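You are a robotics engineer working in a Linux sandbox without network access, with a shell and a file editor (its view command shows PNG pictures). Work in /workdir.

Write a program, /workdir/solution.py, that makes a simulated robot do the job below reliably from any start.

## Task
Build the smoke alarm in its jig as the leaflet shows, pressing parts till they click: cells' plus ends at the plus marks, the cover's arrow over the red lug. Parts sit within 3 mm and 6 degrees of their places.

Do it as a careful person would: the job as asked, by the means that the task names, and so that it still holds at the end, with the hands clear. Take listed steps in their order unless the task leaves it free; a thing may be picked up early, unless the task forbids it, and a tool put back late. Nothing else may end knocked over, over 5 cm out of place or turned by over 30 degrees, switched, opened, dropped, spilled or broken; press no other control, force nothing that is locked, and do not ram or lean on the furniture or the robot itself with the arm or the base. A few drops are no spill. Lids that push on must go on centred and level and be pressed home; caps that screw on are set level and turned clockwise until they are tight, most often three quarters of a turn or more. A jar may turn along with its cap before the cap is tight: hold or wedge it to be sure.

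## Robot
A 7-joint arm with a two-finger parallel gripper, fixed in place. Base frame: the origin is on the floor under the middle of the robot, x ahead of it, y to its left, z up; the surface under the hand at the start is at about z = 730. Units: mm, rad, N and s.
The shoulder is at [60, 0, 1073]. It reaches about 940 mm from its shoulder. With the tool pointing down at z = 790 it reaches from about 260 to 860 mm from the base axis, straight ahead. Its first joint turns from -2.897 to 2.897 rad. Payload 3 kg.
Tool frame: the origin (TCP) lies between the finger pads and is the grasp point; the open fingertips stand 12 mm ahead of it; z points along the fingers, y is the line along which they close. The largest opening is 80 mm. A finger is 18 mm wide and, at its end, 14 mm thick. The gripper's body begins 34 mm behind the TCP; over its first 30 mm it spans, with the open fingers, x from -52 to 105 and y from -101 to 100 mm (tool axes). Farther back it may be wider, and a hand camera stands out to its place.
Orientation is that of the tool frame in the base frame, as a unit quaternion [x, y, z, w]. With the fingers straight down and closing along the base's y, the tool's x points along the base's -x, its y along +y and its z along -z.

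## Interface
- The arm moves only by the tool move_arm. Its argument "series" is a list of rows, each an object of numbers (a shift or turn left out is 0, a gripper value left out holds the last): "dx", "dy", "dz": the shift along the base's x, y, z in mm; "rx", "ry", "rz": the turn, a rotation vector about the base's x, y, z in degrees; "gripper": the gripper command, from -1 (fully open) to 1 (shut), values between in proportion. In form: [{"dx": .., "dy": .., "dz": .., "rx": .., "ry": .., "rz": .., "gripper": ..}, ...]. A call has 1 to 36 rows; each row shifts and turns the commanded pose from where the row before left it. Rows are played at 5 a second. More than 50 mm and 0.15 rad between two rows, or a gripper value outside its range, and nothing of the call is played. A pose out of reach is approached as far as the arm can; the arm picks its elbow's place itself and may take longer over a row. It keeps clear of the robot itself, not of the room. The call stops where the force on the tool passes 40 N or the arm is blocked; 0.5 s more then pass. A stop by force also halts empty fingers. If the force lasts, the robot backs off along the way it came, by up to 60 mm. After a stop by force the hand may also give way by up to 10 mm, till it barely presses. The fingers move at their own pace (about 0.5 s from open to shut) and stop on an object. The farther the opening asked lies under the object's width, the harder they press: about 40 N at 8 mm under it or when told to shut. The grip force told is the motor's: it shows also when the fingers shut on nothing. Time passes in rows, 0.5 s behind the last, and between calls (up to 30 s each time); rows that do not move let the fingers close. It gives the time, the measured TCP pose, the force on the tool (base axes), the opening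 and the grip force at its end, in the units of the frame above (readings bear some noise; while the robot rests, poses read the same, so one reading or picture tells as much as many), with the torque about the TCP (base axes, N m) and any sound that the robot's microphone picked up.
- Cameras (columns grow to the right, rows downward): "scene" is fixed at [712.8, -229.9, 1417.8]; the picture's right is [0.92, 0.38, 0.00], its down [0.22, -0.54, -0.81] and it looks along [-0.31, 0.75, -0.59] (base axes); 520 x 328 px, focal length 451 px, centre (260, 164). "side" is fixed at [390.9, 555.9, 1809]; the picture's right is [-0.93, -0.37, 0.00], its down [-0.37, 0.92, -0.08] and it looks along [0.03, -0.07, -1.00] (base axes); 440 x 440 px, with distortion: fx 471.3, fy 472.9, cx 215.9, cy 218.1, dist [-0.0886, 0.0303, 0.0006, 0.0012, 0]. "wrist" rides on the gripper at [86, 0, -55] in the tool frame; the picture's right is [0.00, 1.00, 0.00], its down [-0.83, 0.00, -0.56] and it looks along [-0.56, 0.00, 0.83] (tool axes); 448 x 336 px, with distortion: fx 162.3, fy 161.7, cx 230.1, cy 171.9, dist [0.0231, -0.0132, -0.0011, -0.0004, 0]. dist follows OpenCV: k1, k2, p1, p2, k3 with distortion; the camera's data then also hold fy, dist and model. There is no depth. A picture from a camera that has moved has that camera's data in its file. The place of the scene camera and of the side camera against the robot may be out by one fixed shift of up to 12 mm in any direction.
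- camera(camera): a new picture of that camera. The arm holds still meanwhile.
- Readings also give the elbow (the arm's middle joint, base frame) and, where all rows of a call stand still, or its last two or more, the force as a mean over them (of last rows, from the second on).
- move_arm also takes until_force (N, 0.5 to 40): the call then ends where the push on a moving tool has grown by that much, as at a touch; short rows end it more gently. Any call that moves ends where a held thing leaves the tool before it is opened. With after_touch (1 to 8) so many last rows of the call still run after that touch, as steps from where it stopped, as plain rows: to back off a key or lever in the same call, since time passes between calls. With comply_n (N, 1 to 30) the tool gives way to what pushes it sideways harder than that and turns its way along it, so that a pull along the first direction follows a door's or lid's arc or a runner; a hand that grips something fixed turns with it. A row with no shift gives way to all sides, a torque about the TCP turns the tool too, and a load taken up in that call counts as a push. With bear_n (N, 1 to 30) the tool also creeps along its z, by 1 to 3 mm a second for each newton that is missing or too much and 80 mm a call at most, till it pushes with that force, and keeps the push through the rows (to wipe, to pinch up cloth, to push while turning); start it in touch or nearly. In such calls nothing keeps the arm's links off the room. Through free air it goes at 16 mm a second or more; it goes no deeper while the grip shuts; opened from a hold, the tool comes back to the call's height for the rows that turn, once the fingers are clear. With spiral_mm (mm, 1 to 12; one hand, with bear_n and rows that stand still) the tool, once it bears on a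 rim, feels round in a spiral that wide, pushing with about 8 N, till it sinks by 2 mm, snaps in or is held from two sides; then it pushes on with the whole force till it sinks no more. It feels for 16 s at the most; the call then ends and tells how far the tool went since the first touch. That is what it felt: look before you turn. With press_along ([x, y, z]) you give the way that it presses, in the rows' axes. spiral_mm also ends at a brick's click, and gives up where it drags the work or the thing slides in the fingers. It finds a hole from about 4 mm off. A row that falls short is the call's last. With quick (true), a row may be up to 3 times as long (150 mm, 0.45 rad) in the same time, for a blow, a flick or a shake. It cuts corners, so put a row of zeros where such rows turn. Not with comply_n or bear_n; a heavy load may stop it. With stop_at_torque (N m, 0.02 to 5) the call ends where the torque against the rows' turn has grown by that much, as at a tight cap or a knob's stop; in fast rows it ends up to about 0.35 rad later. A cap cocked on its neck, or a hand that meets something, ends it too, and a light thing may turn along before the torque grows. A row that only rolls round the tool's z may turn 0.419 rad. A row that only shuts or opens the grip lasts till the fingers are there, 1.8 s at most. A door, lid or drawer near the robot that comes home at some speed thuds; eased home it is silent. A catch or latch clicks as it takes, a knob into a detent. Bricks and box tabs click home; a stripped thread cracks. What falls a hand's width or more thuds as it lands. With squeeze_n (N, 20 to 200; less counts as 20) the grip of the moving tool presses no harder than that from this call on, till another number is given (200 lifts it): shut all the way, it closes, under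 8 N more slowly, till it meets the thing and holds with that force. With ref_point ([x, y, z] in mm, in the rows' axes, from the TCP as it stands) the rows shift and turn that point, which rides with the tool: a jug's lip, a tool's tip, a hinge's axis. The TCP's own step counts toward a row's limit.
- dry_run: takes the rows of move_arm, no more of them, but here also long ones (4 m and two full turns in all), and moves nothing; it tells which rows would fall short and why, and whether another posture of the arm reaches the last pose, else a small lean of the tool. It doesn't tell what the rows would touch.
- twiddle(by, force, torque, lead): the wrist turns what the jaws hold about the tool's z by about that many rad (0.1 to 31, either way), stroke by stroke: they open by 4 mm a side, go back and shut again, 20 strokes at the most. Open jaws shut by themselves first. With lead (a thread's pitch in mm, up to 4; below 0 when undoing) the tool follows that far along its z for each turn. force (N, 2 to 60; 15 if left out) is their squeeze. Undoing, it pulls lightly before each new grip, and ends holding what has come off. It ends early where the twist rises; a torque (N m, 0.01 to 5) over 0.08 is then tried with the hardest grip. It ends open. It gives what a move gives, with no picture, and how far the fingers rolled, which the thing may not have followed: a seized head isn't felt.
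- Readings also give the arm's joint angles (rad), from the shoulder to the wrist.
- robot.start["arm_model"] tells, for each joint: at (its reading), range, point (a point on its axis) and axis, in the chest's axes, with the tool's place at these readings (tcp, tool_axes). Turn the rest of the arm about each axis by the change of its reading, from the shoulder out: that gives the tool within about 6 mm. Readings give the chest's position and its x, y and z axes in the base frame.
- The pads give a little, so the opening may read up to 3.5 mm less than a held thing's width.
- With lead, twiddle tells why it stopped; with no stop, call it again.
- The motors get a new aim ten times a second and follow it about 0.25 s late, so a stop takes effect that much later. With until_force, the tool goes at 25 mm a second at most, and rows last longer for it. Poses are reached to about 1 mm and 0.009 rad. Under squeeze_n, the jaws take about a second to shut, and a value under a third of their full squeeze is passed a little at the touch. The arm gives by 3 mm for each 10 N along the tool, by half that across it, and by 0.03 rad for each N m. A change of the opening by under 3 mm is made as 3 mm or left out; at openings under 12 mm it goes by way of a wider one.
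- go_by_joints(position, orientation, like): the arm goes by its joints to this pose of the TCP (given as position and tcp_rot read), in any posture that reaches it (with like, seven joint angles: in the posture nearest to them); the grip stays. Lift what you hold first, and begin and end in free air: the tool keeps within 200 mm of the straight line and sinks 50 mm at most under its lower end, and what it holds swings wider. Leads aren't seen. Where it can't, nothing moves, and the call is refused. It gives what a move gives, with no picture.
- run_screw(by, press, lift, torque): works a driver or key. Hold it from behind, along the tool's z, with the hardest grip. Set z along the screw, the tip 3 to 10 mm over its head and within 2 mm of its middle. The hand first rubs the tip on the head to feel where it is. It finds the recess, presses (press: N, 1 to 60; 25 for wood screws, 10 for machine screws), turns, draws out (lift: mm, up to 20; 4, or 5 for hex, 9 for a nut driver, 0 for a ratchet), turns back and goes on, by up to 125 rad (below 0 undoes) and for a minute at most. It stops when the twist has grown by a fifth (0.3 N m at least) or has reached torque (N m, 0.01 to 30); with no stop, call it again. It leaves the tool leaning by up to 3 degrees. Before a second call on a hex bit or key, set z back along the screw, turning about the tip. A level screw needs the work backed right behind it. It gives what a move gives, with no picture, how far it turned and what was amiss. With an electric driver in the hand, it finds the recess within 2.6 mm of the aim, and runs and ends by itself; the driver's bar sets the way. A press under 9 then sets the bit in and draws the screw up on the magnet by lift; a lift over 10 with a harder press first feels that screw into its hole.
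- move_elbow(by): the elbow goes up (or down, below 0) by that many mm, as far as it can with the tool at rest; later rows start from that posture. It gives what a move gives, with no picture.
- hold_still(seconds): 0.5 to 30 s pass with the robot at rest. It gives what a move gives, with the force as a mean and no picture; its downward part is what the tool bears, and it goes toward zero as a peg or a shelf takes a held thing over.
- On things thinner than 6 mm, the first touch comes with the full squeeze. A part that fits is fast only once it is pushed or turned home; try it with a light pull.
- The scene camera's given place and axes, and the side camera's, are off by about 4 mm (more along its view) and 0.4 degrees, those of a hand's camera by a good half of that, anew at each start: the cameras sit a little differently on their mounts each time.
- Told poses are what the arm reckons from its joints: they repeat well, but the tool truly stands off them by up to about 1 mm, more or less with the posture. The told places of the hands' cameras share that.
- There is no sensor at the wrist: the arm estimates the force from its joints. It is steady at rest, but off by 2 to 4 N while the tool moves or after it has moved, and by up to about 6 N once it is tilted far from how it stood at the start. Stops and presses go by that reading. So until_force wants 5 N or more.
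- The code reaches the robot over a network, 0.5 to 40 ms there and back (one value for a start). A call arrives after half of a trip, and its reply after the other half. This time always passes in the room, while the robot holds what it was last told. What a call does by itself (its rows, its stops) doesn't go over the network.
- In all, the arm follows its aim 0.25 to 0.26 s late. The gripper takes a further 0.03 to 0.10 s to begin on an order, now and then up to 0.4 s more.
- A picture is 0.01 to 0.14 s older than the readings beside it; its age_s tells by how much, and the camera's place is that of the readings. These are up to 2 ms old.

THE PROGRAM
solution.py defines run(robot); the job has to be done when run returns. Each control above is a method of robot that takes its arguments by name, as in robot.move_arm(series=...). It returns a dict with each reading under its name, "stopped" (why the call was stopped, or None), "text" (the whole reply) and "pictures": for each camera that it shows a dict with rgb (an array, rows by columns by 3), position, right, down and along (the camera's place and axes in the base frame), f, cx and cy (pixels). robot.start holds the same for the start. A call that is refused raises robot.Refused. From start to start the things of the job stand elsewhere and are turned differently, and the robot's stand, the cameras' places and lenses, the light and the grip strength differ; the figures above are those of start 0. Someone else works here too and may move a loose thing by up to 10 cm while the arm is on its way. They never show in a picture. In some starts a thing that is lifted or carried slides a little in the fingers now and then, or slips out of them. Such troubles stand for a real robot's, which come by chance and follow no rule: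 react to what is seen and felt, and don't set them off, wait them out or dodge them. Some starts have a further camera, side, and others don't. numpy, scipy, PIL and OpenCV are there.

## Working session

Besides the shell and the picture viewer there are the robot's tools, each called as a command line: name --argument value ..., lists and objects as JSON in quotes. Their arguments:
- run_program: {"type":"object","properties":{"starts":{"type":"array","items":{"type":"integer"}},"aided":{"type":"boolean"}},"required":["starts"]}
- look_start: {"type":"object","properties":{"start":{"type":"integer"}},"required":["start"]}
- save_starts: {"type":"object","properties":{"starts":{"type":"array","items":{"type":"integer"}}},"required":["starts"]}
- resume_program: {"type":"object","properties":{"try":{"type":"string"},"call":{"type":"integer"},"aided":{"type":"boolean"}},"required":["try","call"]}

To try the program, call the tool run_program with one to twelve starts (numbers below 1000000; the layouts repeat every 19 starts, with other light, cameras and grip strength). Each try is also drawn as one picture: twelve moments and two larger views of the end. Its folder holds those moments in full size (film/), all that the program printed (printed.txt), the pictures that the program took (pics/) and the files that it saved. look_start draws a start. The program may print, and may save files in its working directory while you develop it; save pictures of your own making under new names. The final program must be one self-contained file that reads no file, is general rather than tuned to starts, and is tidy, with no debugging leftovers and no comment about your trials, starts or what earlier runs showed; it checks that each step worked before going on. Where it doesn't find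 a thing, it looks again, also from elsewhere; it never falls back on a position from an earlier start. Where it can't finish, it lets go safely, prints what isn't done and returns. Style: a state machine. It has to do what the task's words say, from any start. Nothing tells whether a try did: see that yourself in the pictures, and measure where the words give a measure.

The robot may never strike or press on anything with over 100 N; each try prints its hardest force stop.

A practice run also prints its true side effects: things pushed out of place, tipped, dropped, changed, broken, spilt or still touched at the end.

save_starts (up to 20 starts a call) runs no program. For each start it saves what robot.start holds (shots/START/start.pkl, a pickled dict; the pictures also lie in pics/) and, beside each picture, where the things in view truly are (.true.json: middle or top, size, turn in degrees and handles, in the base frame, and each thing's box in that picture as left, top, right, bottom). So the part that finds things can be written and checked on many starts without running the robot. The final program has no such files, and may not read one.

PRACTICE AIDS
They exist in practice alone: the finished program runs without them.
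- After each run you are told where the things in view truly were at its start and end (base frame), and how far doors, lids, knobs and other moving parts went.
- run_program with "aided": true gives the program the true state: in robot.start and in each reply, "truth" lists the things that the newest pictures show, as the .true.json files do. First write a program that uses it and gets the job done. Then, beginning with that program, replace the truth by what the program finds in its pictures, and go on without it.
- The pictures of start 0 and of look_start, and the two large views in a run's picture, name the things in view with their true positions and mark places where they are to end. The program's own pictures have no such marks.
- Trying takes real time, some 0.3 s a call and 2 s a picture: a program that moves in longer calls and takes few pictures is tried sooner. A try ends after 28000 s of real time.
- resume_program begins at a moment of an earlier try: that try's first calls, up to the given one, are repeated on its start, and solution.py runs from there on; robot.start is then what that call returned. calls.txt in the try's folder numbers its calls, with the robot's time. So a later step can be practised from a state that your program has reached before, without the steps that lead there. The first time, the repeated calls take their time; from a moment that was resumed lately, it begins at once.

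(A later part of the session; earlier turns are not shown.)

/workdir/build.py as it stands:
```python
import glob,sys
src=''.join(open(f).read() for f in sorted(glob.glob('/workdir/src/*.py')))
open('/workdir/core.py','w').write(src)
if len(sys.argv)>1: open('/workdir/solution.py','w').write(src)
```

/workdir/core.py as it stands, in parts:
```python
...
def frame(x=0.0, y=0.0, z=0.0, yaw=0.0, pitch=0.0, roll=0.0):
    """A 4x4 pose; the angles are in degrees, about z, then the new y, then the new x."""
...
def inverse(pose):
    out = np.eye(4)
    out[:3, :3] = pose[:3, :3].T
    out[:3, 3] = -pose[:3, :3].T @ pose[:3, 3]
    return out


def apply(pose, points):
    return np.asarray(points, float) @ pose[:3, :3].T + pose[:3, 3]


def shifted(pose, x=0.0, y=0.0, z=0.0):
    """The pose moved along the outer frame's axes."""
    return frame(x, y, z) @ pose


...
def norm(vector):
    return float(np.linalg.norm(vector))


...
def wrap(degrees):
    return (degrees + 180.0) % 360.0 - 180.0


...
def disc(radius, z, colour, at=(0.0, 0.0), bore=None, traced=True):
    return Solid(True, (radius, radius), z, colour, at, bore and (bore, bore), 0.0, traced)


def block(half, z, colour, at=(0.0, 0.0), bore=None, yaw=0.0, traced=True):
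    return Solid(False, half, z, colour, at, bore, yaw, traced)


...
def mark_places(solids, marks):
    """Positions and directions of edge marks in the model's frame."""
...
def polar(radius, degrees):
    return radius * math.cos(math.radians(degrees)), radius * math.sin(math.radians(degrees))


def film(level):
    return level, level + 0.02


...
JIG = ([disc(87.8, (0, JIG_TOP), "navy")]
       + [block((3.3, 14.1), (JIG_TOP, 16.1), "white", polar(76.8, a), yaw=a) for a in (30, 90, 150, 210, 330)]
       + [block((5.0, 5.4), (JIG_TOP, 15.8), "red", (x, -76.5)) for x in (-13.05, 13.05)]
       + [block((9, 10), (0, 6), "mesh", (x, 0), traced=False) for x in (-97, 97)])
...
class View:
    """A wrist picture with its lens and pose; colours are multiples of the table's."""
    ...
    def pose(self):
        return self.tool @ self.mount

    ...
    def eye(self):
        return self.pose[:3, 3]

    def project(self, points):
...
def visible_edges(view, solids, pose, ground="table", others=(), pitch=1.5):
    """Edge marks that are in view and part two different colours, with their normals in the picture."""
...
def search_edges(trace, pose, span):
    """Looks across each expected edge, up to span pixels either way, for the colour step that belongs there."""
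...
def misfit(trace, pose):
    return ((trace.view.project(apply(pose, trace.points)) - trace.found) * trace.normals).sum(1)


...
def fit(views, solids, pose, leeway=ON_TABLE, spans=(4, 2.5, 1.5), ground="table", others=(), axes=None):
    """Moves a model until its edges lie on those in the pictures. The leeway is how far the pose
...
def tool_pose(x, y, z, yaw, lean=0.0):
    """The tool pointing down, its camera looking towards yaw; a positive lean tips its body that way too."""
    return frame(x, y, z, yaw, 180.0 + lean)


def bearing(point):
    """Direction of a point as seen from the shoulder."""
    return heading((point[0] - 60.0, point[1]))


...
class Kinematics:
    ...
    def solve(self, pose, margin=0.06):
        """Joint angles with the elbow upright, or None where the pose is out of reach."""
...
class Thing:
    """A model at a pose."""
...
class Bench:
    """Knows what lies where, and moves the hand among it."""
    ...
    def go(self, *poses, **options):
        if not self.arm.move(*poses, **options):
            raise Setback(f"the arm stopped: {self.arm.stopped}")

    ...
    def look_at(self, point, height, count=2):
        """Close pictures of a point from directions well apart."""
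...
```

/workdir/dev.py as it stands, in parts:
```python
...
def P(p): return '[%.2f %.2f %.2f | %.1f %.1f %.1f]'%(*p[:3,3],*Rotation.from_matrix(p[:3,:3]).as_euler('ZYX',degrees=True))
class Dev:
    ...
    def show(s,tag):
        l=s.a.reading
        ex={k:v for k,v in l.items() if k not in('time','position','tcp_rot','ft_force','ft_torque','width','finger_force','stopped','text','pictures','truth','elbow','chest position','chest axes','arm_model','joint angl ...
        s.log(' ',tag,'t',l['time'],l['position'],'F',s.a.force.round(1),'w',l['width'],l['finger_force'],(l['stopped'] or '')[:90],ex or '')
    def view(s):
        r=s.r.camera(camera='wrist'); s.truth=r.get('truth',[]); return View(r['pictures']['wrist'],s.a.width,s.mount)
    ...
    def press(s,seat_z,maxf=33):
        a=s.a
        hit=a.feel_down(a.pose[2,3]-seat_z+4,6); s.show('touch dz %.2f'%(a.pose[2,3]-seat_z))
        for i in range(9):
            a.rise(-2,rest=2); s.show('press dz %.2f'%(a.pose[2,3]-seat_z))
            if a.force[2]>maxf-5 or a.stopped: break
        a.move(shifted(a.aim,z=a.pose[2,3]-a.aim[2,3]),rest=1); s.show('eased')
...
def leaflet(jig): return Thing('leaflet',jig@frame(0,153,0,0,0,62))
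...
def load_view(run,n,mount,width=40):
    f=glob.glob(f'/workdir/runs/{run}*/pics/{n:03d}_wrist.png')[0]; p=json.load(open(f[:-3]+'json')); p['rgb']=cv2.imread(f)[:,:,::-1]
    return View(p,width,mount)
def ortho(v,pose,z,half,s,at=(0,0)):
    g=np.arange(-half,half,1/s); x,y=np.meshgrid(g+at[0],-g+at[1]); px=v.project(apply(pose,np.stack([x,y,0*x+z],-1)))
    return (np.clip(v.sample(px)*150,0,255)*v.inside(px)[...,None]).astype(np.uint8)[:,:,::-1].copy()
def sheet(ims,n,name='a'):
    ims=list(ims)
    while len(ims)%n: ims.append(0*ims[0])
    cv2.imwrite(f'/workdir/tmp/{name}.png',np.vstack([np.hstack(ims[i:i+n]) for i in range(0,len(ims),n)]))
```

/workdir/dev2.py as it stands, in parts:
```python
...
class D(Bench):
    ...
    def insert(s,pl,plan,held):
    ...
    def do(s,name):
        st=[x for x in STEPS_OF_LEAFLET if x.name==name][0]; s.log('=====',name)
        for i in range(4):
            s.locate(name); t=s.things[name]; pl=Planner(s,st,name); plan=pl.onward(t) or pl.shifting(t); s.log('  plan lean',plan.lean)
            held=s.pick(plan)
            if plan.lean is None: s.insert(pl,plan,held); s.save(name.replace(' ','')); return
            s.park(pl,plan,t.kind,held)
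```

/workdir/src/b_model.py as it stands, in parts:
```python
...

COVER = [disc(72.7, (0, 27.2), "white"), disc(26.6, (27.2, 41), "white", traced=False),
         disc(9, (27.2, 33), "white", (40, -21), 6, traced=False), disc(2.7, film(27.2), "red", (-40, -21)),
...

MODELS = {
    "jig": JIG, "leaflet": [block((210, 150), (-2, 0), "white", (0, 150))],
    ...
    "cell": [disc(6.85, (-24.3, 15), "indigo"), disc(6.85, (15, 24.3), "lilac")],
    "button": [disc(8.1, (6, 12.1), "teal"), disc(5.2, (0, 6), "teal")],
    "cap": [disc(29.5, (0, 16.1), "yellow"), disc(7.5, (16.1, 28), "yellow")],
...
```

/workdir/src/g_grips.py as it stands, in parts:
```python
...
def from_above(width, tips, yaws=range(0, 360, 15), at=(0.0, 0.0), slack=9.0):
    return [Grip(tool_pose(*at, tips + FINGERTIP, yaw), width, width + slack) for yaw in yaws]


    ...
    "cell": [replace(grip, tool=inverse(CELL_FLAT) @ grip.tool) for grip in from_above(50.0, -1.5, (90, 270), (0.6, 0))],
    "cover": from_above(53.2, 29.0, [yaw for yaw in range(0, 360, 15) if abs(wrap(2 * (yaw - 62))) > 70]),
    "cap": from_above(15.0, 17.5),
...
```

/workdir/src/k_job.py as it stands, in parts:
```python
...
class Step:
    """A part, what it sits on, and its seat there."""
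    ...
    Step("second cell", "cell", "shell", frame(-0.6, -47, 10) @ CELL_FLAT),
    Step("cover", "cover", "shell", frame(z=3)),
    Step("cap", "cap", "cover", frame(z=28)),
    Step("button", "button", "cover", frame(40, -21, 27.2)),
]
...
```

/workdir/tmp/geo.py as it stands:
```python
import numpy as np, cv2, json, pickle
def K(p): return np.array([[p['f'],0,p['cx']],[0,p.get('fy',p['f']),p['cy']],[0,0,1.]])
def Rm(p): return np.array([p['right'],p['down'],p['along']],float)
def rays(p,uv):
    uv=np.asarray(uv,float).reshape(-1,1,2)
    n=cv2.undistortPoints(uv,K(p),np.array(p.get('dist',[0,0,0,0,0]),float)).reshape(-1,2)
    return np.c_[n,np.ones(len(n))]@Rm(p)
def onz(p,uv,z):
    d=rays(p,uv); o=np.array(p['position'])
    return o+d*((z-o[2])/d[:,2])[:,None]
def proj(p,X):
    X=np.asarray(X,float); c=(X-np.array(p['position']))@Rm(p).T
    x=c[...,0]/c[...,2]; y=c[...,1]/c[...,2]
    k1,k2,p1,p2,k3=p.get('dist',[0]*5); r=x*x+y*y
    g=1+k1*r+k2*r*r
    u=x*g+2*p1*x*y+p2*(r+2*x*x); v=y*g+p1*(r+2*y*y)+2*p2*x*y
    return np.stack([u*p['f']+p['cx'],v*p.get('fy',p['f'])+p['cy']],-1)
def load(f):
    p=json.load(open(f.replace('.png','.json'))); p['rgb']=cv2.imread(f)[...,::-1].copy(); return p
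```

View /workdir/tmp/a.png

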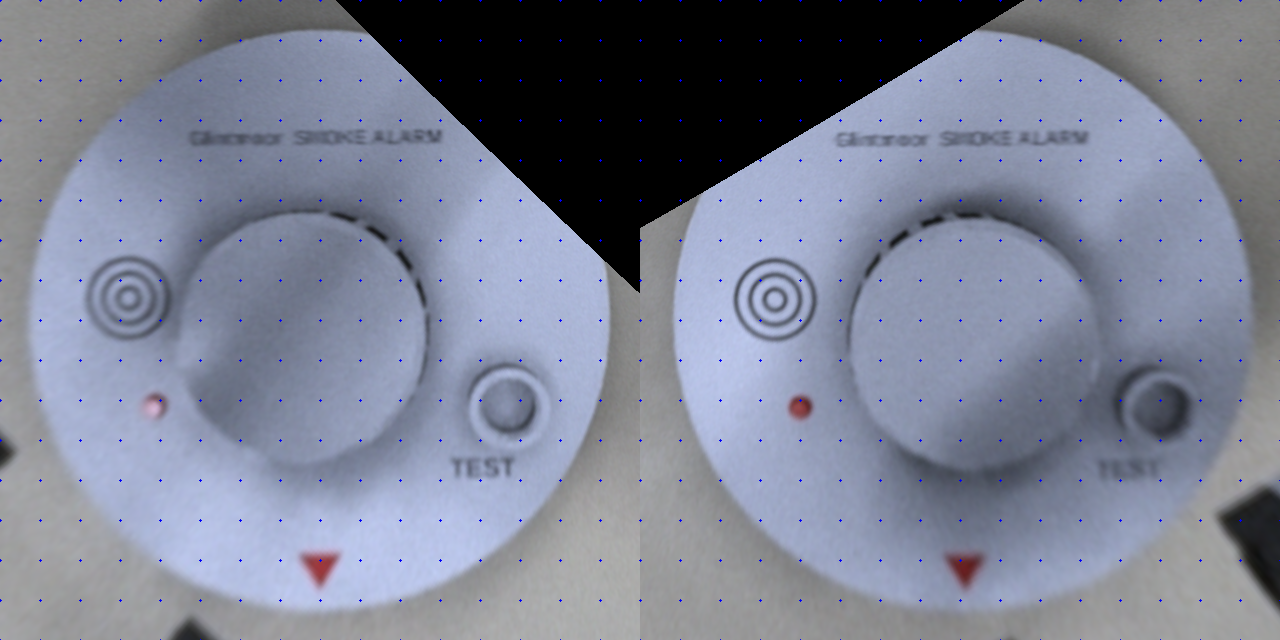

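```bash
cd /workdir && cat > tmp/t2.py <<'EOF'
import sys; sys.path.insert(0,'/workdir')
from dev import *
S=pickle.load(open('/workdir/tmp/st_cover.pkl','rb')); M=S['mount']
A=[load_view('020',n,M) for n in(824,826)]; B=[load_view('020',n,M) for n in(857,859,855)]
def tri(V,p,at,h,kind,z=29):
    N=np.zeros((3,3)); b=np.zeros(3)
    for v in V:
        im=ortho(v,p,z,h,10,at).astype(float)
        if (im.sum(2)==0).mean()>0.05: continue
        w=np.clip(im[...,2]-im[...,1]-10,0,15) if kind=='r' else np.clip(ndimage.grey_closing(im[...,1],35)-im[...,1]-15,0,20)
        cy,cx=ndimage.center_of_mass(w); q=apply(p,(at[0]-h+cx/10,at[1]+h-cy/10,z)); d=q-v.eye; d/=norm(d); Q=np.eye(3)-np.outer(d,d); N+=Q; b+=Q@q
    return apply(inverse(p),np.linalg.solve(N,b))
ims=[]
for V,p in((A,frame(539.18,-232.06,730.1,33.0)),(B,frame(539,9.8,747,-93))):
    sol=[disc(73.3,(0,29),'white')]
    for it in range(2): p,sc=fit(V,sol,p,(3,3,0,0,0,0))
    print(P(p),sc)
    for at,h,kind in(((-40,-21),6,'r'),((0,-61),9,'r'),((-46,5),13,'k')): print(tri(V,p,at,h,kind).round(2))
    for v in V[:2]:
        for z in(29,33,35):
            im=ortho(v,p,z,15,8,(45,-20)); im=cv2.normalize(im,None,0,255,cv2.NORM_MINMAX)
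            for r in(6,9): cv2.circle(im,(120,120),r*8,(0,0,255),1)
            ims.append(im)
sheet(ims,6)
EOF
python3 tmp/t2.py
```

```text
[536.67 -231.26 730.10 | 33.0 0.0 0.0] 0.40556830215980966
[-37.63 -21.79  30.57]
[  2.27 -61.05  29.96]
[-43.55   4.73  31.34]
[538.29 8.33 747.00 | -93.0 0.0 0.0] 0.2531952370399744
[-42.32 -20.53  29.31]
[ -1.82 -59.85  29.13]
[-48.49   6.16  29.78]
```

View /workdir/tmp/a.png

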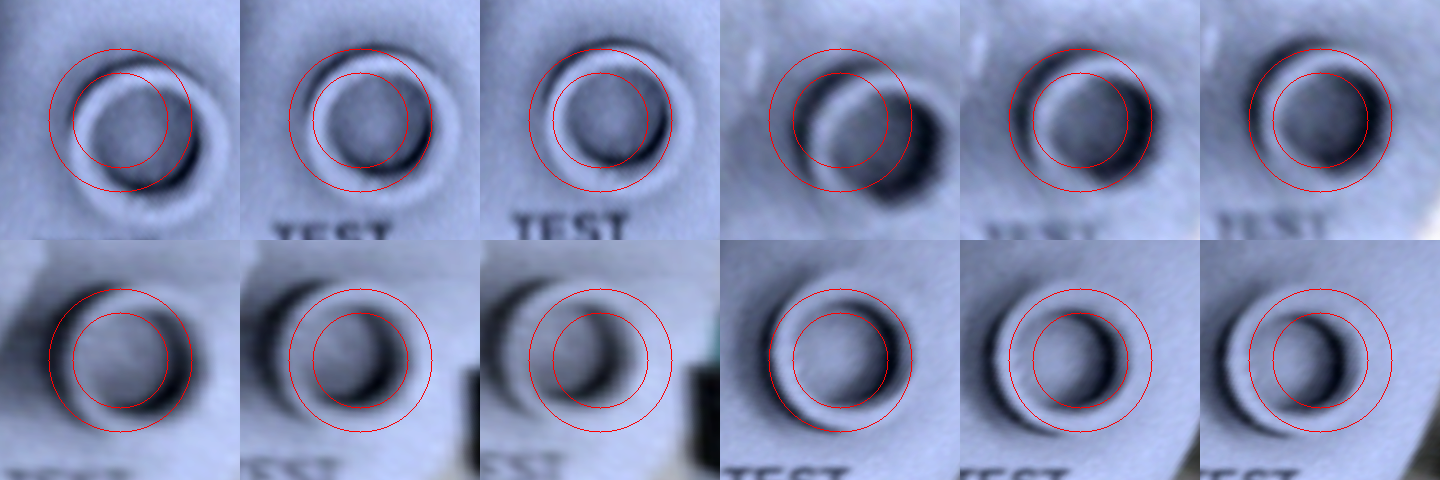

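```bash
cd /workdir && cat tmp/ba.py | head -60; sed -n 1,25p tmp/ortho.py
```

```text
import sys; sys.path.insert(0,'/workdir'); sys.path.insert(0,'/workdir/tmp')
from core import *
import pickle
from scipy.optimize import least_squares
from ortho import data
def polar(r,a): return (r*math.cos(math.radians(a)),r*math.sin(math.radians(a)))
G={
'jig':(dict(r=88,gr=76.5,gw=3.7,gl=14,gh=16,rx=13,rw=5,ry=76.5,rl=5.5,rh=16),lambda g:[disc(g['r'],(0,10),'navy')]+[block((g['gw'],g['gl']),(10,g['gh']),'white',polar(g['gr'],a),yaw=a) for a in(30,90,150,210,330)]+[block((g['rw'],g['rl']),(10,g['rh']),'red',(s*g['rx'],-g['ry'])) for s in(-1,1)]),
'alarm shell':(dict(r=70,h=16,lw=6.5,ly=80,lh=5),lambda g:[disc(g['r'],(0,g['h']),'white'),block((g['lw'],(g['ly']-68)/2),(0,g['lh']),'red',(0,-(g['ly']+68)/2))]),
'green circuit board':(dict(a=58,b=29,t=2.5,px=8,py=0,pw=5.5,pl=6.5,h1x=-23,h1y=-22,h2x=27,h2y=20,hr=3,kx=-42,ky=4,kr=9,kb=6.5,kh=7,wx=-39,wy=-19,wr=7.5,wb=5,wh=8,sx=44,sy=-10,sa=7.5,sb=12,sc=5.3,sd=10,sh=8,cx=45,cy=19,cr=6,ch=19),
  lambda g:[block((g['a'],g['b']),(0,g['t']),'green'),block((g['pw'],g['pl']),(g['t'],g['t']+.02),'orange',(-g['px'],g['py'])),block((g['pw'],g['pl']),(g['t'],g['t']+.02),'purple',(g['px'],g['py'])),
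   disc(g['hr'],(g['t'],g['t']+.02),'table',(g['h1x'],g['h1y'])),disc(g['hr'],(g['t'],g['t']+.02),'table',(g['h2x'],g['h2y'])),disc(g['kr'],(g['t'],g['kh']),'black',(g['kx'],g['ky']),g['kb']),disc(g['wr'],(g['t'],g['wh']),'white',(g['wx'],g['wy']),g['wb']),
   block((g['sa'],g['sb']),(g['t'],g['sh']),'black',(g['sx'],g['sy']),(g['sc'],g['sd'])),disc(g['cr'],(g['t'],g['ch']),'indigo',(g['cx'],g['cy']))]),
'alarm cover':(dict(r=73,h=27,dx=-40,dy=-21,dr=2.6),lambda g:[disc(g['r'],(0,g['h']),'white'),disc(g['dr'],(g['h'],g['h']+.02),'red',(g['dx'],g['dy']))]),
'black sensor chamber':(dict(r=19.5,h=10,x=7.7,a=6.2,b=8.2,c=4.6,d=6.6,sh=10,f=3),lambda g:[disc(g['r'],(0,g['h']),'black',bore=17),disc(18,(0,g['f']),'black',traced=False),block((g['a'],g['b']),(g['f'],g['sh']),'orange',(-g['x'],0),(g['c'],g['d'])),block((g['a'],g['b']),(g['f'],g['sh']),'purple',(g['x'],0),(g['c'],g['d']))]),
'insect screen':(dict(r=22,h=27),lambda g:[disc(g['r'],(0,g['h']),'mesh')]),
'grey chamber lid':(dict(r=22,h=12,z=6,q=19.5),lambda g:[disc(g['r'],(g['z'],g['h']),'grey'),disc(g['q'],(0,g['z']),'grey',traced=False)]),
'brass horn':(dict(r=12.5,h=16,z=6,q=6,d=2.6),lambda g:[disc(g['r'],(g['z'],g['h']),'brass'),disc(g['q'],(0,g['z']),'brass',traced=False),disc(g['d'],(g['h'],g['h']+.02),'black')]),
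'teal test button':(dict(r=8.5,h=13,z=6,q=5),lambda g:[disc(g['r'],(g['z'],g['h']),'teal'),disc(g['q'],(0,g['z']),'teal')]),
'yellow dust cap':(dict(r=29.5,h=15),lambda g:[disc(g['r'],(0,g['h']),'yellow'),disc(7.5,(g['h'],28),'yellow')]),
'orange emitter':(dict(a=9.5,b=6,h=8,l=3,lr=2),lambda g:[block((g['a'],g['b']),(0,g['h']),'orange'),disc(g['lr'],(g['h'],g['h']+.02),'black',(g['l'],0))]),
'purple receiver':(dict(a=9.5,b=6,h=8,l=3,lr=2),lambda g:[block((g['a'],g['b']),(0,g['h']),'purple'),disc(g['lr'],(g['h'],g['h']+.02),'black',(g['l'],0))]),
'blue radio module':(dict(a=6.5,b=11.5,h=20,z=6,c=4.5,d=9.5),lambda g:[block((g['a'],g['b']),(g['z']-10,g['h']-10),'blue'),block((g['c'],g['d']),(-10,g['z']-10),'black')]),
'red light pipe':(dict(r=6,h=22,z=6,q=4.5),lambda g:[disc(g['r'],(g['z']-11,g['h']-11),'red'),disc(g['q'],(-11,g['z']-11),'red')]),
'purple cell':(dict(r=7.1,l=24.5,b=15),lambda g:[disc(g['r'],(-g['l'],g['b']),'indigo'),disc(g['r'],(g['b'],g['l']),'lilac')]),
}
def top(s): return s
G['shell in']=(dict(r=69.5,b=67.3,h=15.5,bx=26,by=21,br=4.8,bh=7,ex=49,y=44,a=28,c=9.5,w=1.8,yh=11),lambda g:[disc(g['r'],(g['h'],g['h']+.02),'table',bore=g['b'])]+[disc(g['br'],(g['bh'],g['bh']+.02),'table',p) for p in((0,0),(g['ex'],0),(-g['ex'],0),(-g['bx'],g['by']),(g['bx'],-g['by']))]+[block((g['a'],g['c']),(g['yh'],g['yh']+.02),'table',(0,s*g['y']),(g['a']-g['w'],g['c']-g['w'])) for s in(-1,1)])
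G['cover in']=(dict(r=26,h=43.5,x=40,y=-20,o=9,b=5.7,rh=33),lambda g:[disc(g['r'],(g['h'],g['h']+.02),'table'),disc(g['o'],(g['rh'],g['rh']+.02),'table',(g['x'],g['y']),g['b'])])
G['screen in']=(dict(r=22.2,b=20.2,h=27),lambda g:[disc(g['r'],(g['h'],g['h']+.02),'table',bore=g['b'])])
AL={'shell in':'alarm shell','cover in':'alarm cover','screen in':'insect screen'}
LY=('blue radio module','red light pipe','purple cell')
def place(nm,q): return frame(q[0],q[1],q[2],q[3],90 if nm in LY else 0)
def draw(tr,pose,half=None):
    px=tr.view.project(apply(pose,tr.points)); c=(px.max(0)+px.min(0))/2; h=(px.max(0)-px.min(0)).max()/2+5; s=300/2/h
    M=np.array([[s,0,150-s*c[0]],[0,s,150-s*c[1]]]); im=cv2.warpAffine(np.clip(tr.view.image[...,::-1]*150,0,255).astype(np.uint8),M,(300,300),flags=cv2.INTER_CUBIC)
    for p,f,st in zip(px,tr.found,tr.strength):
        cv2.circle(im,tuple(np.round(M@[*p,1]).astype(int).tolist()),1,(0,255,0) if st>.2 and norm(p-f)<.6 else (0,0,255),-1)
    return im
def solve(n,names,free,mount=None,rounds=(6,3,2,1.5,1.5)):
    D=data(n); fixed=mount is not None; mount=CAMERA_MOUNT.copy() if mount is None else mount
    obj=[]
    for nm in names:
        n0=AL.get(nm,nm); L=[d for d in D if d[0]==n0 and d[3]['centre']==[e for e in D if e[0]==n0][0][3]['centre']]
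        t=L[0][3]; V=[View(d[2],d[7],mount) for d in L]
        q=np.array([*t['centre'][:2],t['centre'][2] if nm in LY else 730,t.get('yaw',-90 if n==6 else -45)],float)
        if nm=='jig': q[:2]=(540,11) if n==6 else (444,529)
        if nm=='alarm shell': q[:2]+=apply(frame(yaw=q[3]),[0,5,0])[:2]
        g=dict(G[nm][0])
        if nm in AL: q=out[n,n0][0].copy()
        if t.get('tilt')==90 or nm in LY:
            sc=[]
            for dy in (0,90,180,270):
                P=place(nm,q+[0,0,0,dy]); s=[]
                for v in V:
                    tr=visible_edges(v,G[nm][1](g),P); search_edges(tr,P,3); s+=list(tr.strength*np.exp(-misfit(tr,P)**2/8))
                sc.append(np.mean(s))
            q[3]+=90*np.argmax(sc)
        obj.append(dict(nm=nm,V=V,q=q,g=g))
    m=np.zeros(6); m0=mount
import sys; sys.path.insert(0,'/workdir/tmp')
from geo import *
from scipy.spatial.transform import Rotation as Rot
def data(n): return pickle.load(open(f'/workdir/runs/007_start{n}/close.pkl','rb'))
def ortho(p,c,yaw,z,half,n,step=10,gain=1.4):
    g=np.linspace(-half,half,n); U,V=np.meshgrid(g,-g); a=np.radians(yaw)
    X=np.stack([c[0]+U*np.cos(a)-V*np.sin(a),c[1]+U*np.sin(a)+V*np.cos(a),z+0*U],-1)
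    uv=proj(p,X).astype(np.float32)
    im=np.clip(cv2.remap(p['rgb'],uv[...,0],uv[...,1],cv2.INTER_CUBIC)[...,::-1]*gain,0,255).astype(np.uint8).copy()
    s=(n-1)/2/half
    if step:
      for u in range(-200,200,step):
        for v in range(-200,200,step): cv2.circle(im,(int(round((u+half)*s)),int(round((half-v)*s))),2 if u==0 or v==0 else 1,(255,255,0),-1)
    return im
def steep(D,nm):
    L=[d for d in D if d[0]==nm]
    return sorted(L,key=lambda d:np.linalg.norm(np.array(d[2]['position'][:2])-d[3]['centre'][:2]))
if __name__=='__main__':
    D=data(0); D6=data(6)
    t=[]
    for DD,nm,z,half,yaw in((D,'jig',740,105,-45),(D,'alarm shell',736,85,None),(D6,'green circuit board',733,65,None),(D,'alarm cover',760,80,None)):
        d=steep(DD,nm)[1]; t.append(ortho(d[2],d[3]['centre'],d[3].get('yaw',yaw),z,half,850))
    cv2.imwrite('/workdir/tmp/a.png',np.vstack([np.hstack(t[:2]),np.hstack(t[2:])]))
```

```bash
cd /workdir && cat > tmp/t2.py <<'EOF'
import sys; sys.path.insert(0,'/workdir')
from dev import *
from scipy.optimize import least_squares
S=pickle.load(open('/workdir/tmp/st_cover.pkl','rb')); M=S['mount']
A=[load_view('020',n,M) for n in(824,826)]+[load_view('020',834,M,62)]; B=[load_view('020',n,M) for n in(857,859)]+[load_view('020',855,M,59)]
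def model(g):
    r,r2,h,lx,ly,ay,sx,sy,sr,lr=g
    return [disc(r,(0,h-3),'white'),disc(r2,(h-3,h),'white'),disc(26.6,(h,43.6),'white',traced=False),disc(9,(h,33),'white',(45,-20),6,traced=False),disc(lr,film(h),'red',(lx,ly)),disc(sr,film(h),'grey',(sx,sy))]+[block((1.5,3.2),film(h),'red',tuple(np.add((0,ay),polar(1.5,a))),yaw=a) for a in(90,210,330)]
x=np.array([72.7,71,29,-40,-20.5,-60,-46,6,10.3,2.7, 539.18,-232.06,33, 539,9.8,-93.])
def poses(x): return frame(x[10],x[11],730.1,x[12]),frame(x[13],x[14],747,x[15])
for span in(4,3,2,1.5,1.5):
    T=[]
    for k,V in enumerate((A,B)):
        for v in V:
            t=visible_edges(v,model(x[:10]),poses(x)[k],others=[(JIG,S['jig'])] if k else ()); search_edges(t,poses(x)[k],span); T.append((k,t))
    def res(x):
        m=model(x[:10]); o=[]
        for k,t in T:
            t.points=mark_places(m,t.marks)[0]; o.append(misfit(t,poses(x)[k])*np.sqrt(t.strength)*np.where(t.marks[:,0]>1,2,1))
        return np.concatenate(o)
    x=least_squares(res,x,loss='cauchy',f_scale=span/3).x; print(x.round(2),np.median(np.abs(res(x))).round(2))
ims=[]
for k,t in T:
    im=cv2.resize(np.clip(t.view.image[...,::-1]*150,0,255).astype(np.uint8)[:260,80:380],None,fx=1.6,fy=1.6); px=t.view.project(apply(poses(x)[k],t.points))
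    for p,e,s in zip(px,misfit(t,poses(x)[k]),t.strength): cv2.circle(im,(int((p[0]-80+.5)*1.6),int((p[1]+.5)*1.6)),1,(0,255,0) if abs(e)<.6 and s>.15 else (0,0,255),-1)
    ims.append(im)
sheet(ims,3)
ims=[]
for k,t in T:
    for z in(33,):
        im=ortho(t.view,poses(x)[k],z,15,8,(45,-20)); im=cv2.normalize(im,None,0,255,cv2.NORM_MINMAX)
        for r in(6,9): cv2.circle(im,(120,120),r*8,(0,0,255),1)
        ims.append(im)
cv2.imwrite('/workdir/tmp/a.png',np.vstack([cv2.imread('/workdir/tmp/a.png'),np.hstack(ims)]))
EOF
python3 tmp/t2.py
```

```text
[  72.75   70.88   29.37  -39.95  -20.52  -59.84  -45.88    6.02   10.26
    2.63  539.17 -231.77   33.58  538.81   10.78  -92.65] 0.34
[  72.75   70.84   29.37  -39.97  -20.52  -59.85  -45.89    6.03   10.27
    2.7   539.17 -231.77   33.61  538.82   10.77  -92.62] 0.34
[  72.78   70.85   29.33  -39.99  -20.51  -59.86  -45.89    6.05   10.27
    2.7   539.18 -231.77   33.64  538.83   10.76  -92.6 ] 0.32
[  72.81   70.87   29.3   -40.    -20.51  -59.88  -45.9     6.07   10.27
    2.7   539.2  -231.77   33.66  538.84   10.74  -92.58] 0.31
[  72.82   70.87   29.3   -40.    -20.51  -59.88  -45.9     6.07   10.27
    2.7   539.2  -231.77   33.66  538.84   10.74  -92.58] 0.31
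```

View /workdir/tmp/a.png

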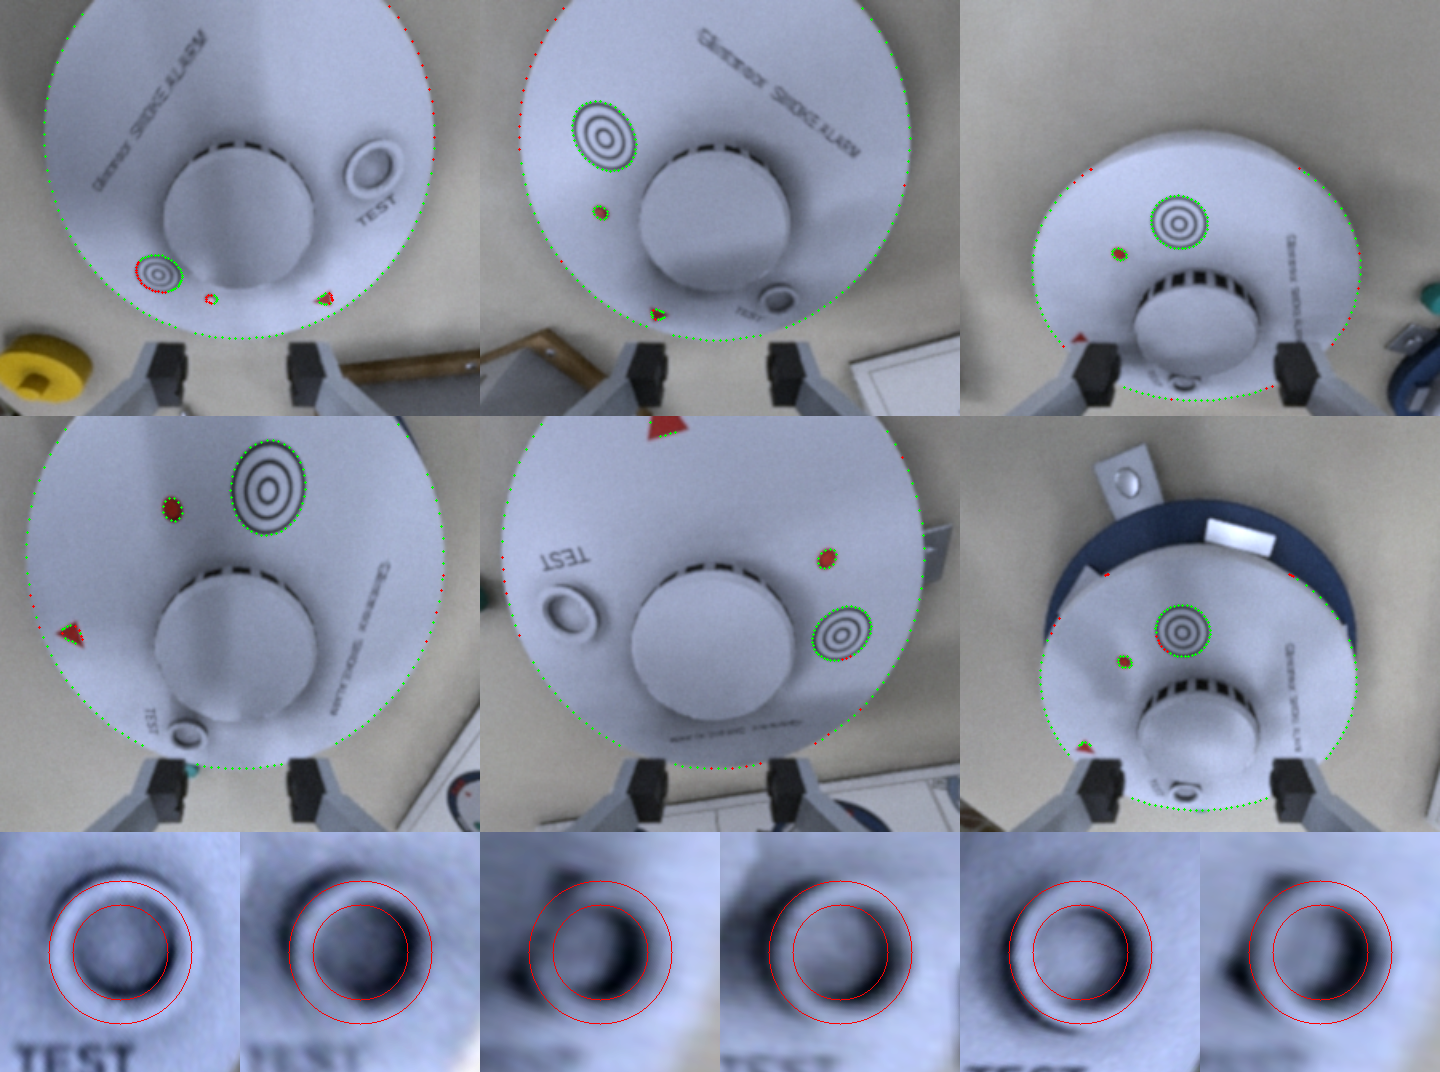

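```bash
cd /workdir && python3 - <<'EOF'
s=open('src/b_model.py').read()
a=s.index('COVER = ['); b=s.index('MODELS = {')
s=s[:a]+'''COVER = ([disc(72.8, (0, 26.3), "white"), disc(70.9, (26.3, 29.3), "white"), disc(26.6, (29.3, 43.6), "white", traced=False),
          disc(9.2, (29.3, 33.5), "white", (45.2, -20), 6, traced=False),
          disc(2.7, film(29.3), "red", (-40, -20.5)), disc(10.3, film(29.3), "grey", (-45.9, 6.05))]
         + [block((1.5, 3.2), film(29.3), "red", np.add((0, -59.9), polar(1.5, a)), yaw=a) for a in (90, 210, 330)])

'''+s[b:]
open('src/b_model.py','w').write(s)
s=open('src/k_job.py').read()
s=s.replace('''frame(z=3)),
    Step("cap", "cap", "cover", frame(z=28)),
    Step("button", "button", "cover", frame(40, -21, 27.2)),''','''frame(z=6.8)),
    Step("button", "button", "cover", frame(45.2, -20, 28)),
    Step("cap", "cap", "cover", frame(z=29.6)),''')
open('src/k_job.py','w').write(s)
s=open('src/g_grips.py').read()
s=s.replace('from_above(53.2, 29.0, [yaw for yaw in range(0, 360, 15) if abs(wrap(2 * (yaw - 62))) > 70])','from_above(53.2, 31.5, [yaw for yaw in range(0, 360, 15) if abs(wrap(2 * (yaw - 66))) > 70])')
open('src/g_grips.py','w').write(s)
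EOF
python3 build.py; cat > solution.py <<'EOF'
import sys; sys.path.insert(0,'/workdir')
from dev2 import *
def run(robot):
    d=D(robot,'secondcell'); a=d.a
    d.things['shell']=Thing('shell',shifted(d.things['shell'].pose,z=-0.59))
    d.do('cover')
    d.do('button')
    d.do('cap')
EOF
```

```text
(no output)
```

resume_program --try "019_start6" --call 756 --aided true

```text
start 6: the program ran to its end; ended at 993 s after 130 calls; force stops 0; side effects: none; picture: runs/021_start6/film.png
truly, at the start (base frame, mm): alarm shell middle [590.0, 278.0, 738.0], turned -85.0 degrees; green circuit board middle [446.0, 120.0, 739.0], turned 12.0 degrees; insect screen middle [646.0, 130.0, 743.0], turned -18.0 degrees; black sensor chamber middle [399.0, 199.0, 735.0], turned 179.0 degrees; orange emitter middle [434.0, 20.0, 734.0], turned 110.0 degrees; purple receiver middle [356.0, -153.0, 734.0], turned -97.0 degrees; brass horn middle [343.0, 122.0, 738.0], turned -16.0 degrees; blue radio module middle [655.0, -54.0, 736.0], turned 13.0 degrees; red light pipe middle [463.0, -90.0, 736.0], turned -108.0 degrees; grey chamber lid middle [373.0, -21.0, 736.0], turned 65.0 degrees; purple cell middle [371.0, 336.0, 737.0], turned 80.0 degrees; purple cell middle [445.0, 250.0, 740.0], turned -89.0 degrees; alarm cover middle [539.0, -232.0, 752.0], turned 33.0 degrees; teal test button middle [504.0, -105.0, 736.0], turned -160.0 degrees; yellow dust cap middle [376.0, -330.0, 744.0], turned -172.0 degrees; leaflet middle [789.0, 10.0, 863.0], turned -90.0 degrees
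truly, at the end (base frame, mm): alarm shell middle [535.0, 11.0, 748.0], turned -90.0 degrees; green circuit board middle [540.0, 10.0, 757.0], turned -90.0 degrees; brass horn middle [543.0, 53.0, 758.0], turned -39.0 degrees; red light pipe middle [519.0, 50.0, 761.0], turned -2.0 degrees; grey chamber lid middle [539.0, 10.0, 779.0], turned 71.0 degrees; purple cell middle [587.0, 11.0, 750.0], turned -89.0 degrees; purple cell middle [493.0, 11.0, 750.0], turned -90.0 degrees; alarm cover middle [540.0, 11.0, 769.0], turned -90.0 degrees; teal test button middle [520.0, -35.0, 783.0], turned -141.0 degrees; yellow dust cap middle [540.0, 11.0, 791.0], turned -127.0 degrees; leaflet middle [789.0, 10.0, 863.0], turned -90.0 degrees
```

```bash
cd /workdir && D=$(ls -d runs/* | tail -1); cut -c1-130 $D/log.txt | sed 's/stopped in row.*/STOP/' | grep -v 'at grasp\|opened\|pregrasp'
```

```text
===== cover
  truth cover [([539.0, -232.0, 752.0], 33.0, 0, [730.0, 773.0])]
located cover [539.36 -231.90 729.82 | 33.1 0.0 0.0] 0.83
  plan lean None
  gripped t 871.0 [538.8, -232.1, 773.4] F [ 0.7 -0.9 -0.5] w 51.8 31.1  
  truth cover [([539.0, -232.0, 767.0], 33.0, 0, [745.0, 788.0])]
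  in hand 0.90 [-0.02 -0.26 0.21 | 0.1 0.2 -0.1] held [0.13 -0.23 43.79 | 164.8 -0.6 179.9]
  seat room 4 yaw in jig -15.094469746636747
  in hand 0.89 [0.06 0.03 0.08 | -0.1 -0.1 0.0] held [0.15 -0.23 43.88 | 164.7 -0.6 179.9]
  refit shell 0.00 [0.00 0.00 0.00 | 0.0 0.0 0.0] in jig [-0.37 -0.75 10.00 | 0.1 0.0 0.0]
  entry 8.7 t 883.0 [539.4, 11.9, 802.6] F [-0.2 -1.2 -1.2] w 51.8 31.0  
  touch dz 1.32 t 885.1 [539.3, 11.8, 792.2] F [-0.2 -1.   1.4] w 51.8 30.8 STOP
  press dz 1.22 t 886.2 [539.7, 11.8, 792.1] F [-1.  -1.   5.3] w 51.8 31.1  
  press dz 1.22 t 887.3 [539.7, 11.7, 792.1] F [-0.3 -0.6  7.4] w 51.8 30.9  
  press dz 1.22 t 888.5 [540.0, 11.6, 792.1] F [-1.4 -0.6 12.2] w 51.8 31.0  
  press dz 1.12 t 889.6 [540.2, 11.5, 792.0] F [-2.5 -0.5 14.9] w 51.8 30.9  
  press dz 1.02 t 890.7 [540.3, 11.8, 791.9] F [-3.1 -2.  19.4] w 51.8 31.3  
  eased dz 1.32 t 891.6 [539.4, 11.3, 792.2] F [ 0.  -0.9  1.3] w 51.8 31.8  
  part at [0.16 0.18 8.12 | 0.2 0.1 -0.0]
  truth cover [([539.0, 11.0, 770.0], -90.0, 0, [749.0, 792.0])]
  poke dz 1.79 t 899.6 [539.5, 10.9, 804.6] F [ 0.3 -0.8  1.2] w 0.0 24.0 STOP
  press dz 1.59 t 900.8 [539.7, 11.0, 804.4] F [-1.1 -0.8  5.7] w 0.0 24.3  
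  press dz 1.49 t 901.9 [539.9, 11.1, 804.3] F [-2.1 -0.9  8.4] w 0.0 24.0  
  press dz 1.39 t 903.0 [539.9, 11.3, 804.2] F [-1.4 -1.9 12.1] w 0.0 24.0  
  press dz 1.19 t 904.1 [540.1, 10.9, 804.0] F [-3.7 -0.5 16.9] w 0.0 24.0  
  press dz 0.29 t 905.2 [539.9, 11.2, 803.1] F [-3.7 -2.6 18. ] w 0.0 24.2  {'heard': 'snap'}
  eased dz 0.49 t 906.2 [539.7, 11.1, 803.3] F [ 1.2 -0.7  4.2] w 0.0 24.3  
  truth cover [([540.0, 11.0, 769.0], -90.0, 0, [747.0, 791.0])]
  refit cover 0.91 [-0.33 0.44 -0.04 | 0.0 -0.0 -0.1] in jig [-0.70 -0.31 16.76 | 0.2 -0.0 -0.1]
SAVED cover at t 911.4
===== button
  truth button [([504.0, -105.0, 736.0], -160.0, 0, [730.0, 743.0])]
located button [504.09 -104.11 730.19 | -169.5 0.0 0.0] 0.90
  plan lean None
  gripped t 923.4 [504.5, -104.0, 748.7] F [ 0.7 -0.2  0.6] w 15.0 30.7  
  truth button [([504.0, -104.0, 752.0], -160.0, 1, [745.0, 759.0])]
  in hand 0.54 [-0.81 -0.16 -0.08 | -0.0 -0.0 0.0] held [-0.67 -0.22 18.44 | 15.2 -0.3 -179.9]
  seat room 7 yaw in jig 135.33631821532254
  in hand 0.63 [0.18 0.03 0.03 | -0.0 0.0 0.0] held [-0.48 -0.19 18.47 | 15.2 -0.3 -179.9]
  refit cover 0.87 [0.34 0.02 -0.00 | -0.9 0.0 -0.0] in jig [-0.36 -0.29 16.76 | -0.8 -0.0 -0.1]
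  entry 5.5 t 928.6 [518.7, -33.7, 802.4] F [-0.4 -0.8 -1. ] w 15.0 30.6  
  touch dz 2.50 t 930.2 [519.0, -34.1, 796.0] F [ 0.9 -2.2 -0.5] w 15.0 31.3 STOP
  press dz 2.20 t 931.3 [519.2, -33.9, 795.7] F [ 0.4 -3.4  3.7] w 15.0 30.9  
  press dz 2.10 t 932.5 [519.4, -33.8, 795.6] F [-0.7 -3.7  6.7] w 15.0 31.0  
  press dz 1.00 t 933.6 [519.4, -34.9, 794.5] F [ 1.2 -5.1  9.6] w 15.0 30.8  {'heard': 'snap'}
  eased dz 1.00 t 934.5 [519.5, -34.8, 794.5] F [ 1.1 -4.8  2.6] w 15.0 31.3  
  part at [46.26 -19.10 29.02 | -60.3 -0.0 0.3]
  truth button [([519.0, -35.0, 783.0], -141.0, 0, [776.0, 789.0])]
  truth button [([519.0, -35.0, 783.0], -141.0, 0, [776.0, 789.0])]
  refit button 0.73 [0.75 0.81 1.58 | -0.0 -0.1 -0.1] in jig [45.64 -21.11 46.40 | -60.8 -0.2 -0.1]
SAVED button at t 941.6
===== cap
  truth cap [([376.0, -330.0, 744.0], -172.0, 0, [730.0, 758.0])]
located cap [375.61 -329.31 730.30 | -165.7 0.0 0.0] 0.97
  plan lean None
  gripped t 954.2 [375.5, -328.8, 760.0] F [-1.2 -0.6  1.3] w 14.6 30.6  
  truth cap [([376.0, -329.0, 759.0], -172.0, 0, [745.0, 773.0])]
  in hand 0.90 [-0.41 0.40 0.07 | -0.0 -0.1 0.0] held [-0.88 -0.23 29.76 | -15.1 -0.4 -179.6]
  seat room 11 yaw in jig 134.13644146152654
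  in hand 0.95 [-0.11 -0.08 0.16 | -0.0 -0.1 -0.1] held [-1.02 -0.26 29.92 | -15.1 -0.5 -179.7]
  refit cover 0.92 [0.60 -1.16 -0.00 | 0.0 -0.0 0.0] in jig [0.22 -1.46 16.76 | -0.8 -0.0 -0.1]
  entry 14.0 t 961.0 [537.7, 10.4, 823.0] F [ 0.9 -0.9 -1.2] w 14.6 30.4  
  touch dz 12.40 t 962.4 [537.3, 10.4, 818.9] F [ 0.1 -0.3 -0.2] w 14.6 31.1 STOP
  press dz 12.30 t 963.5 [537.5, 10.4, 818.8] F [-1.  -0.3  3.9] w 14.6 30.8  
  press dz 12.10 t 964.6 [537.8, 10.3, 818.6] F [-1.9 -0.1  6.8] w 14.6 31.0  
  press dz 10.30 t 965.8 [537.7, 9.9, 816.8] F [-2.6  0.3  7. ] w 14.6 31.2  
  press dz 5.90 t 966.9 [537.4, 10.3, 812.4] F [ 0.2 -0.8 -0.1] w 14.6 31.8  
  press dz 3.60 t 968.0 [537.3, 10.5, 810.1] F [-0.4 -0.9  0.4] w 14.6 30.7  
  press dz 2.60 t 969.1 [537.7, 10.2, 809.1] F [-0.4 -1.8  0.7] w 14.6 31.0  
  press dz 2.10 t 970.2 [537.9, 10.2, 808.6] F [-0.6 -1.8  4.1] w 14.6 31.4  
  press dz 1.20 t 971.4 [538.2, 10.6, 807.7] F [-0.7 -1.6  6.5] w 14.6 31.4  
  press dz 0.70 t 972.5 [538.2, 10.6, 807.2] F [-0.9 -1.3  9.5] w 14.6 30.6  
  press dz 0.70 t 973.6 [538.8, 10.5, 807.2] F [-1.7 -1.4 12.3] w 14.6 31.0  
  eased dz 1.30 t 974.5 [538.2, 10.6, 807.8] F [-0.1 -1.7  3.1] w 14.6 30.5  
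  part at [-0.15 0.31 30.92 | -30.1 -0.2 0.1]
  truth cap [([539.0, 11.0, 792.0], -127.0, 0, [778.0, 806.0])]
  poke dz 1.41 t 982.4 [539.0, 10.7, 818.2] F [0.9 0.7 0.4] w 0.0 24.6 STOP
  press dz 1.31 t 983.5 [539.2, 10.7, 818.1] F [-0.4  0.6  5.3] w 0.0 24.4  
  press dz 1.21 t 984.6 [539.4, 10.7, 818.0] F [-1.2  0.6  8.1] w 0.0 23.7  
  press dz 1.21 t 985.8 [539.5, 10.6, 818.0] F [-2.6  0.6 13.3] w 0.0 24.4  
  press dz 0.31 t 986.9 [539.1, 10.8, 817.1] F [-4.1  0.6 17.2] w 0.0 23.9  {'heard': 'snap'}
  eased dz 0.41 t 987.8 [539.0, 10.7, 817.2] F [0.  0.  2.2] w 0.0 23.6  
  truth cap [([540.0, 11.0, 791.0], -127.0, 0, [777.0, 805.0])]
  refit cap 0.85 [-1.18 0.80 0.02 | 0.4 0.3 -0.3] in jig [-0.40 -0.12 46.38 | -30.4 0.3 -0.3]
SAVED cap at t 992.8
```

```bash
cd /workdir
sed -i 's/frame(45.2, -20, 28)/frame(45.2, -20, 29.3)/' src/k_job.py; sed -i 's/"button": \[disc(8.1, (6, 12.1)/"button": [disc(8.1, (6, 12.5)/' src/b_model.py; python3 build.py
cat > solution.py <<'EOF'
import sys; sys.path.insert(0,'/workdir')
from dev import *
def run(robot):
    b=Bench(robot); a=b.arm; out=[]; T={}
    def note(tr):
        for t in tr:
            if t['name']!='purple cell': T[t['name']]=t
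        c=[t for t in tr if t['name']=='purple cell']
        if len(c)==2: T['cell0'],T['cell1']=c
    def pic(tag):
        r=robot.camera(camera='wrist'); note(r.get('truth',[])); out.append((tag,r['pictures']['wrist'],a.width,r.get('truth',[]))); return View(r['pictures']['wrist'],a.width,b.mount)
    note(robot.start['truth']); L=T['leaflet']; J=frame(*L['centre'][:2],730,L['yaw'])@frame(0,-252)
    try:
        p=a.pose[:3,3]; az=bearing(p)
        for turn in(0,150,-90): b.go(tool_pose(p[0],p[1],1100,az+turn),rest=1); pic('scan')
        c=J[:2,3]; az=bearing(c); b.go(tool_pose(*c,1100,az),tool_pose(*c,1000,az),rest=1); pic('over')
        V=[]
        for dx,dy,z,y in((70,-40,880,0),(0,0,815,-80),(0,0,815,10),(0,0,815,100),(0,0,815,190),(-70,-40,900,100)):
            b.go(tool_pose(*apply(J,[dx,dy,0])[:2],z,az+y),rest=1); V.append(pic('calib'))
        b.things={'jig':Thing('jig',J),'leaflet':leaflet(J)}
        for x in(-240,-80,80,240):
            b.go(tool_pose(*apply(J,[x,-10,0])[:2],940,L['yaw']+90),rest=1); pic('survey')
        for k in('cell0','cell1','green circuit board'):
            for n in range(2):
                t=T[k]; b.picture=lambda k=k:pic(k); b.things['x']=Thing('cover',J); b.look_at(np.array(t['centre'],float),60)
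                break
    except Exception as e: print('ERR',repr(e))
    pickle.dump((out,T,robot.start['truth']),open('data.pkl','wb'))
EOF
python3 - <<'EOF'
import cv2,glob
ims=[cv2.imread(glob.glob(f'/workdir/shots/{n}/pics/*scene.png')[0]) for n in(0,3,6,11)]
import numpy as np
h=min(i.shape[0] for i in ims); w=min(i.shape[1] for i in ims); ims=[i[:h,:w] for i in ims]
cv2.imwrite('/workdir/tmp/a.png',np.vstack([np.hstack(ims[:2]),np.hstack(ims[2:])]))
EOF
```

```text
(no output)
```

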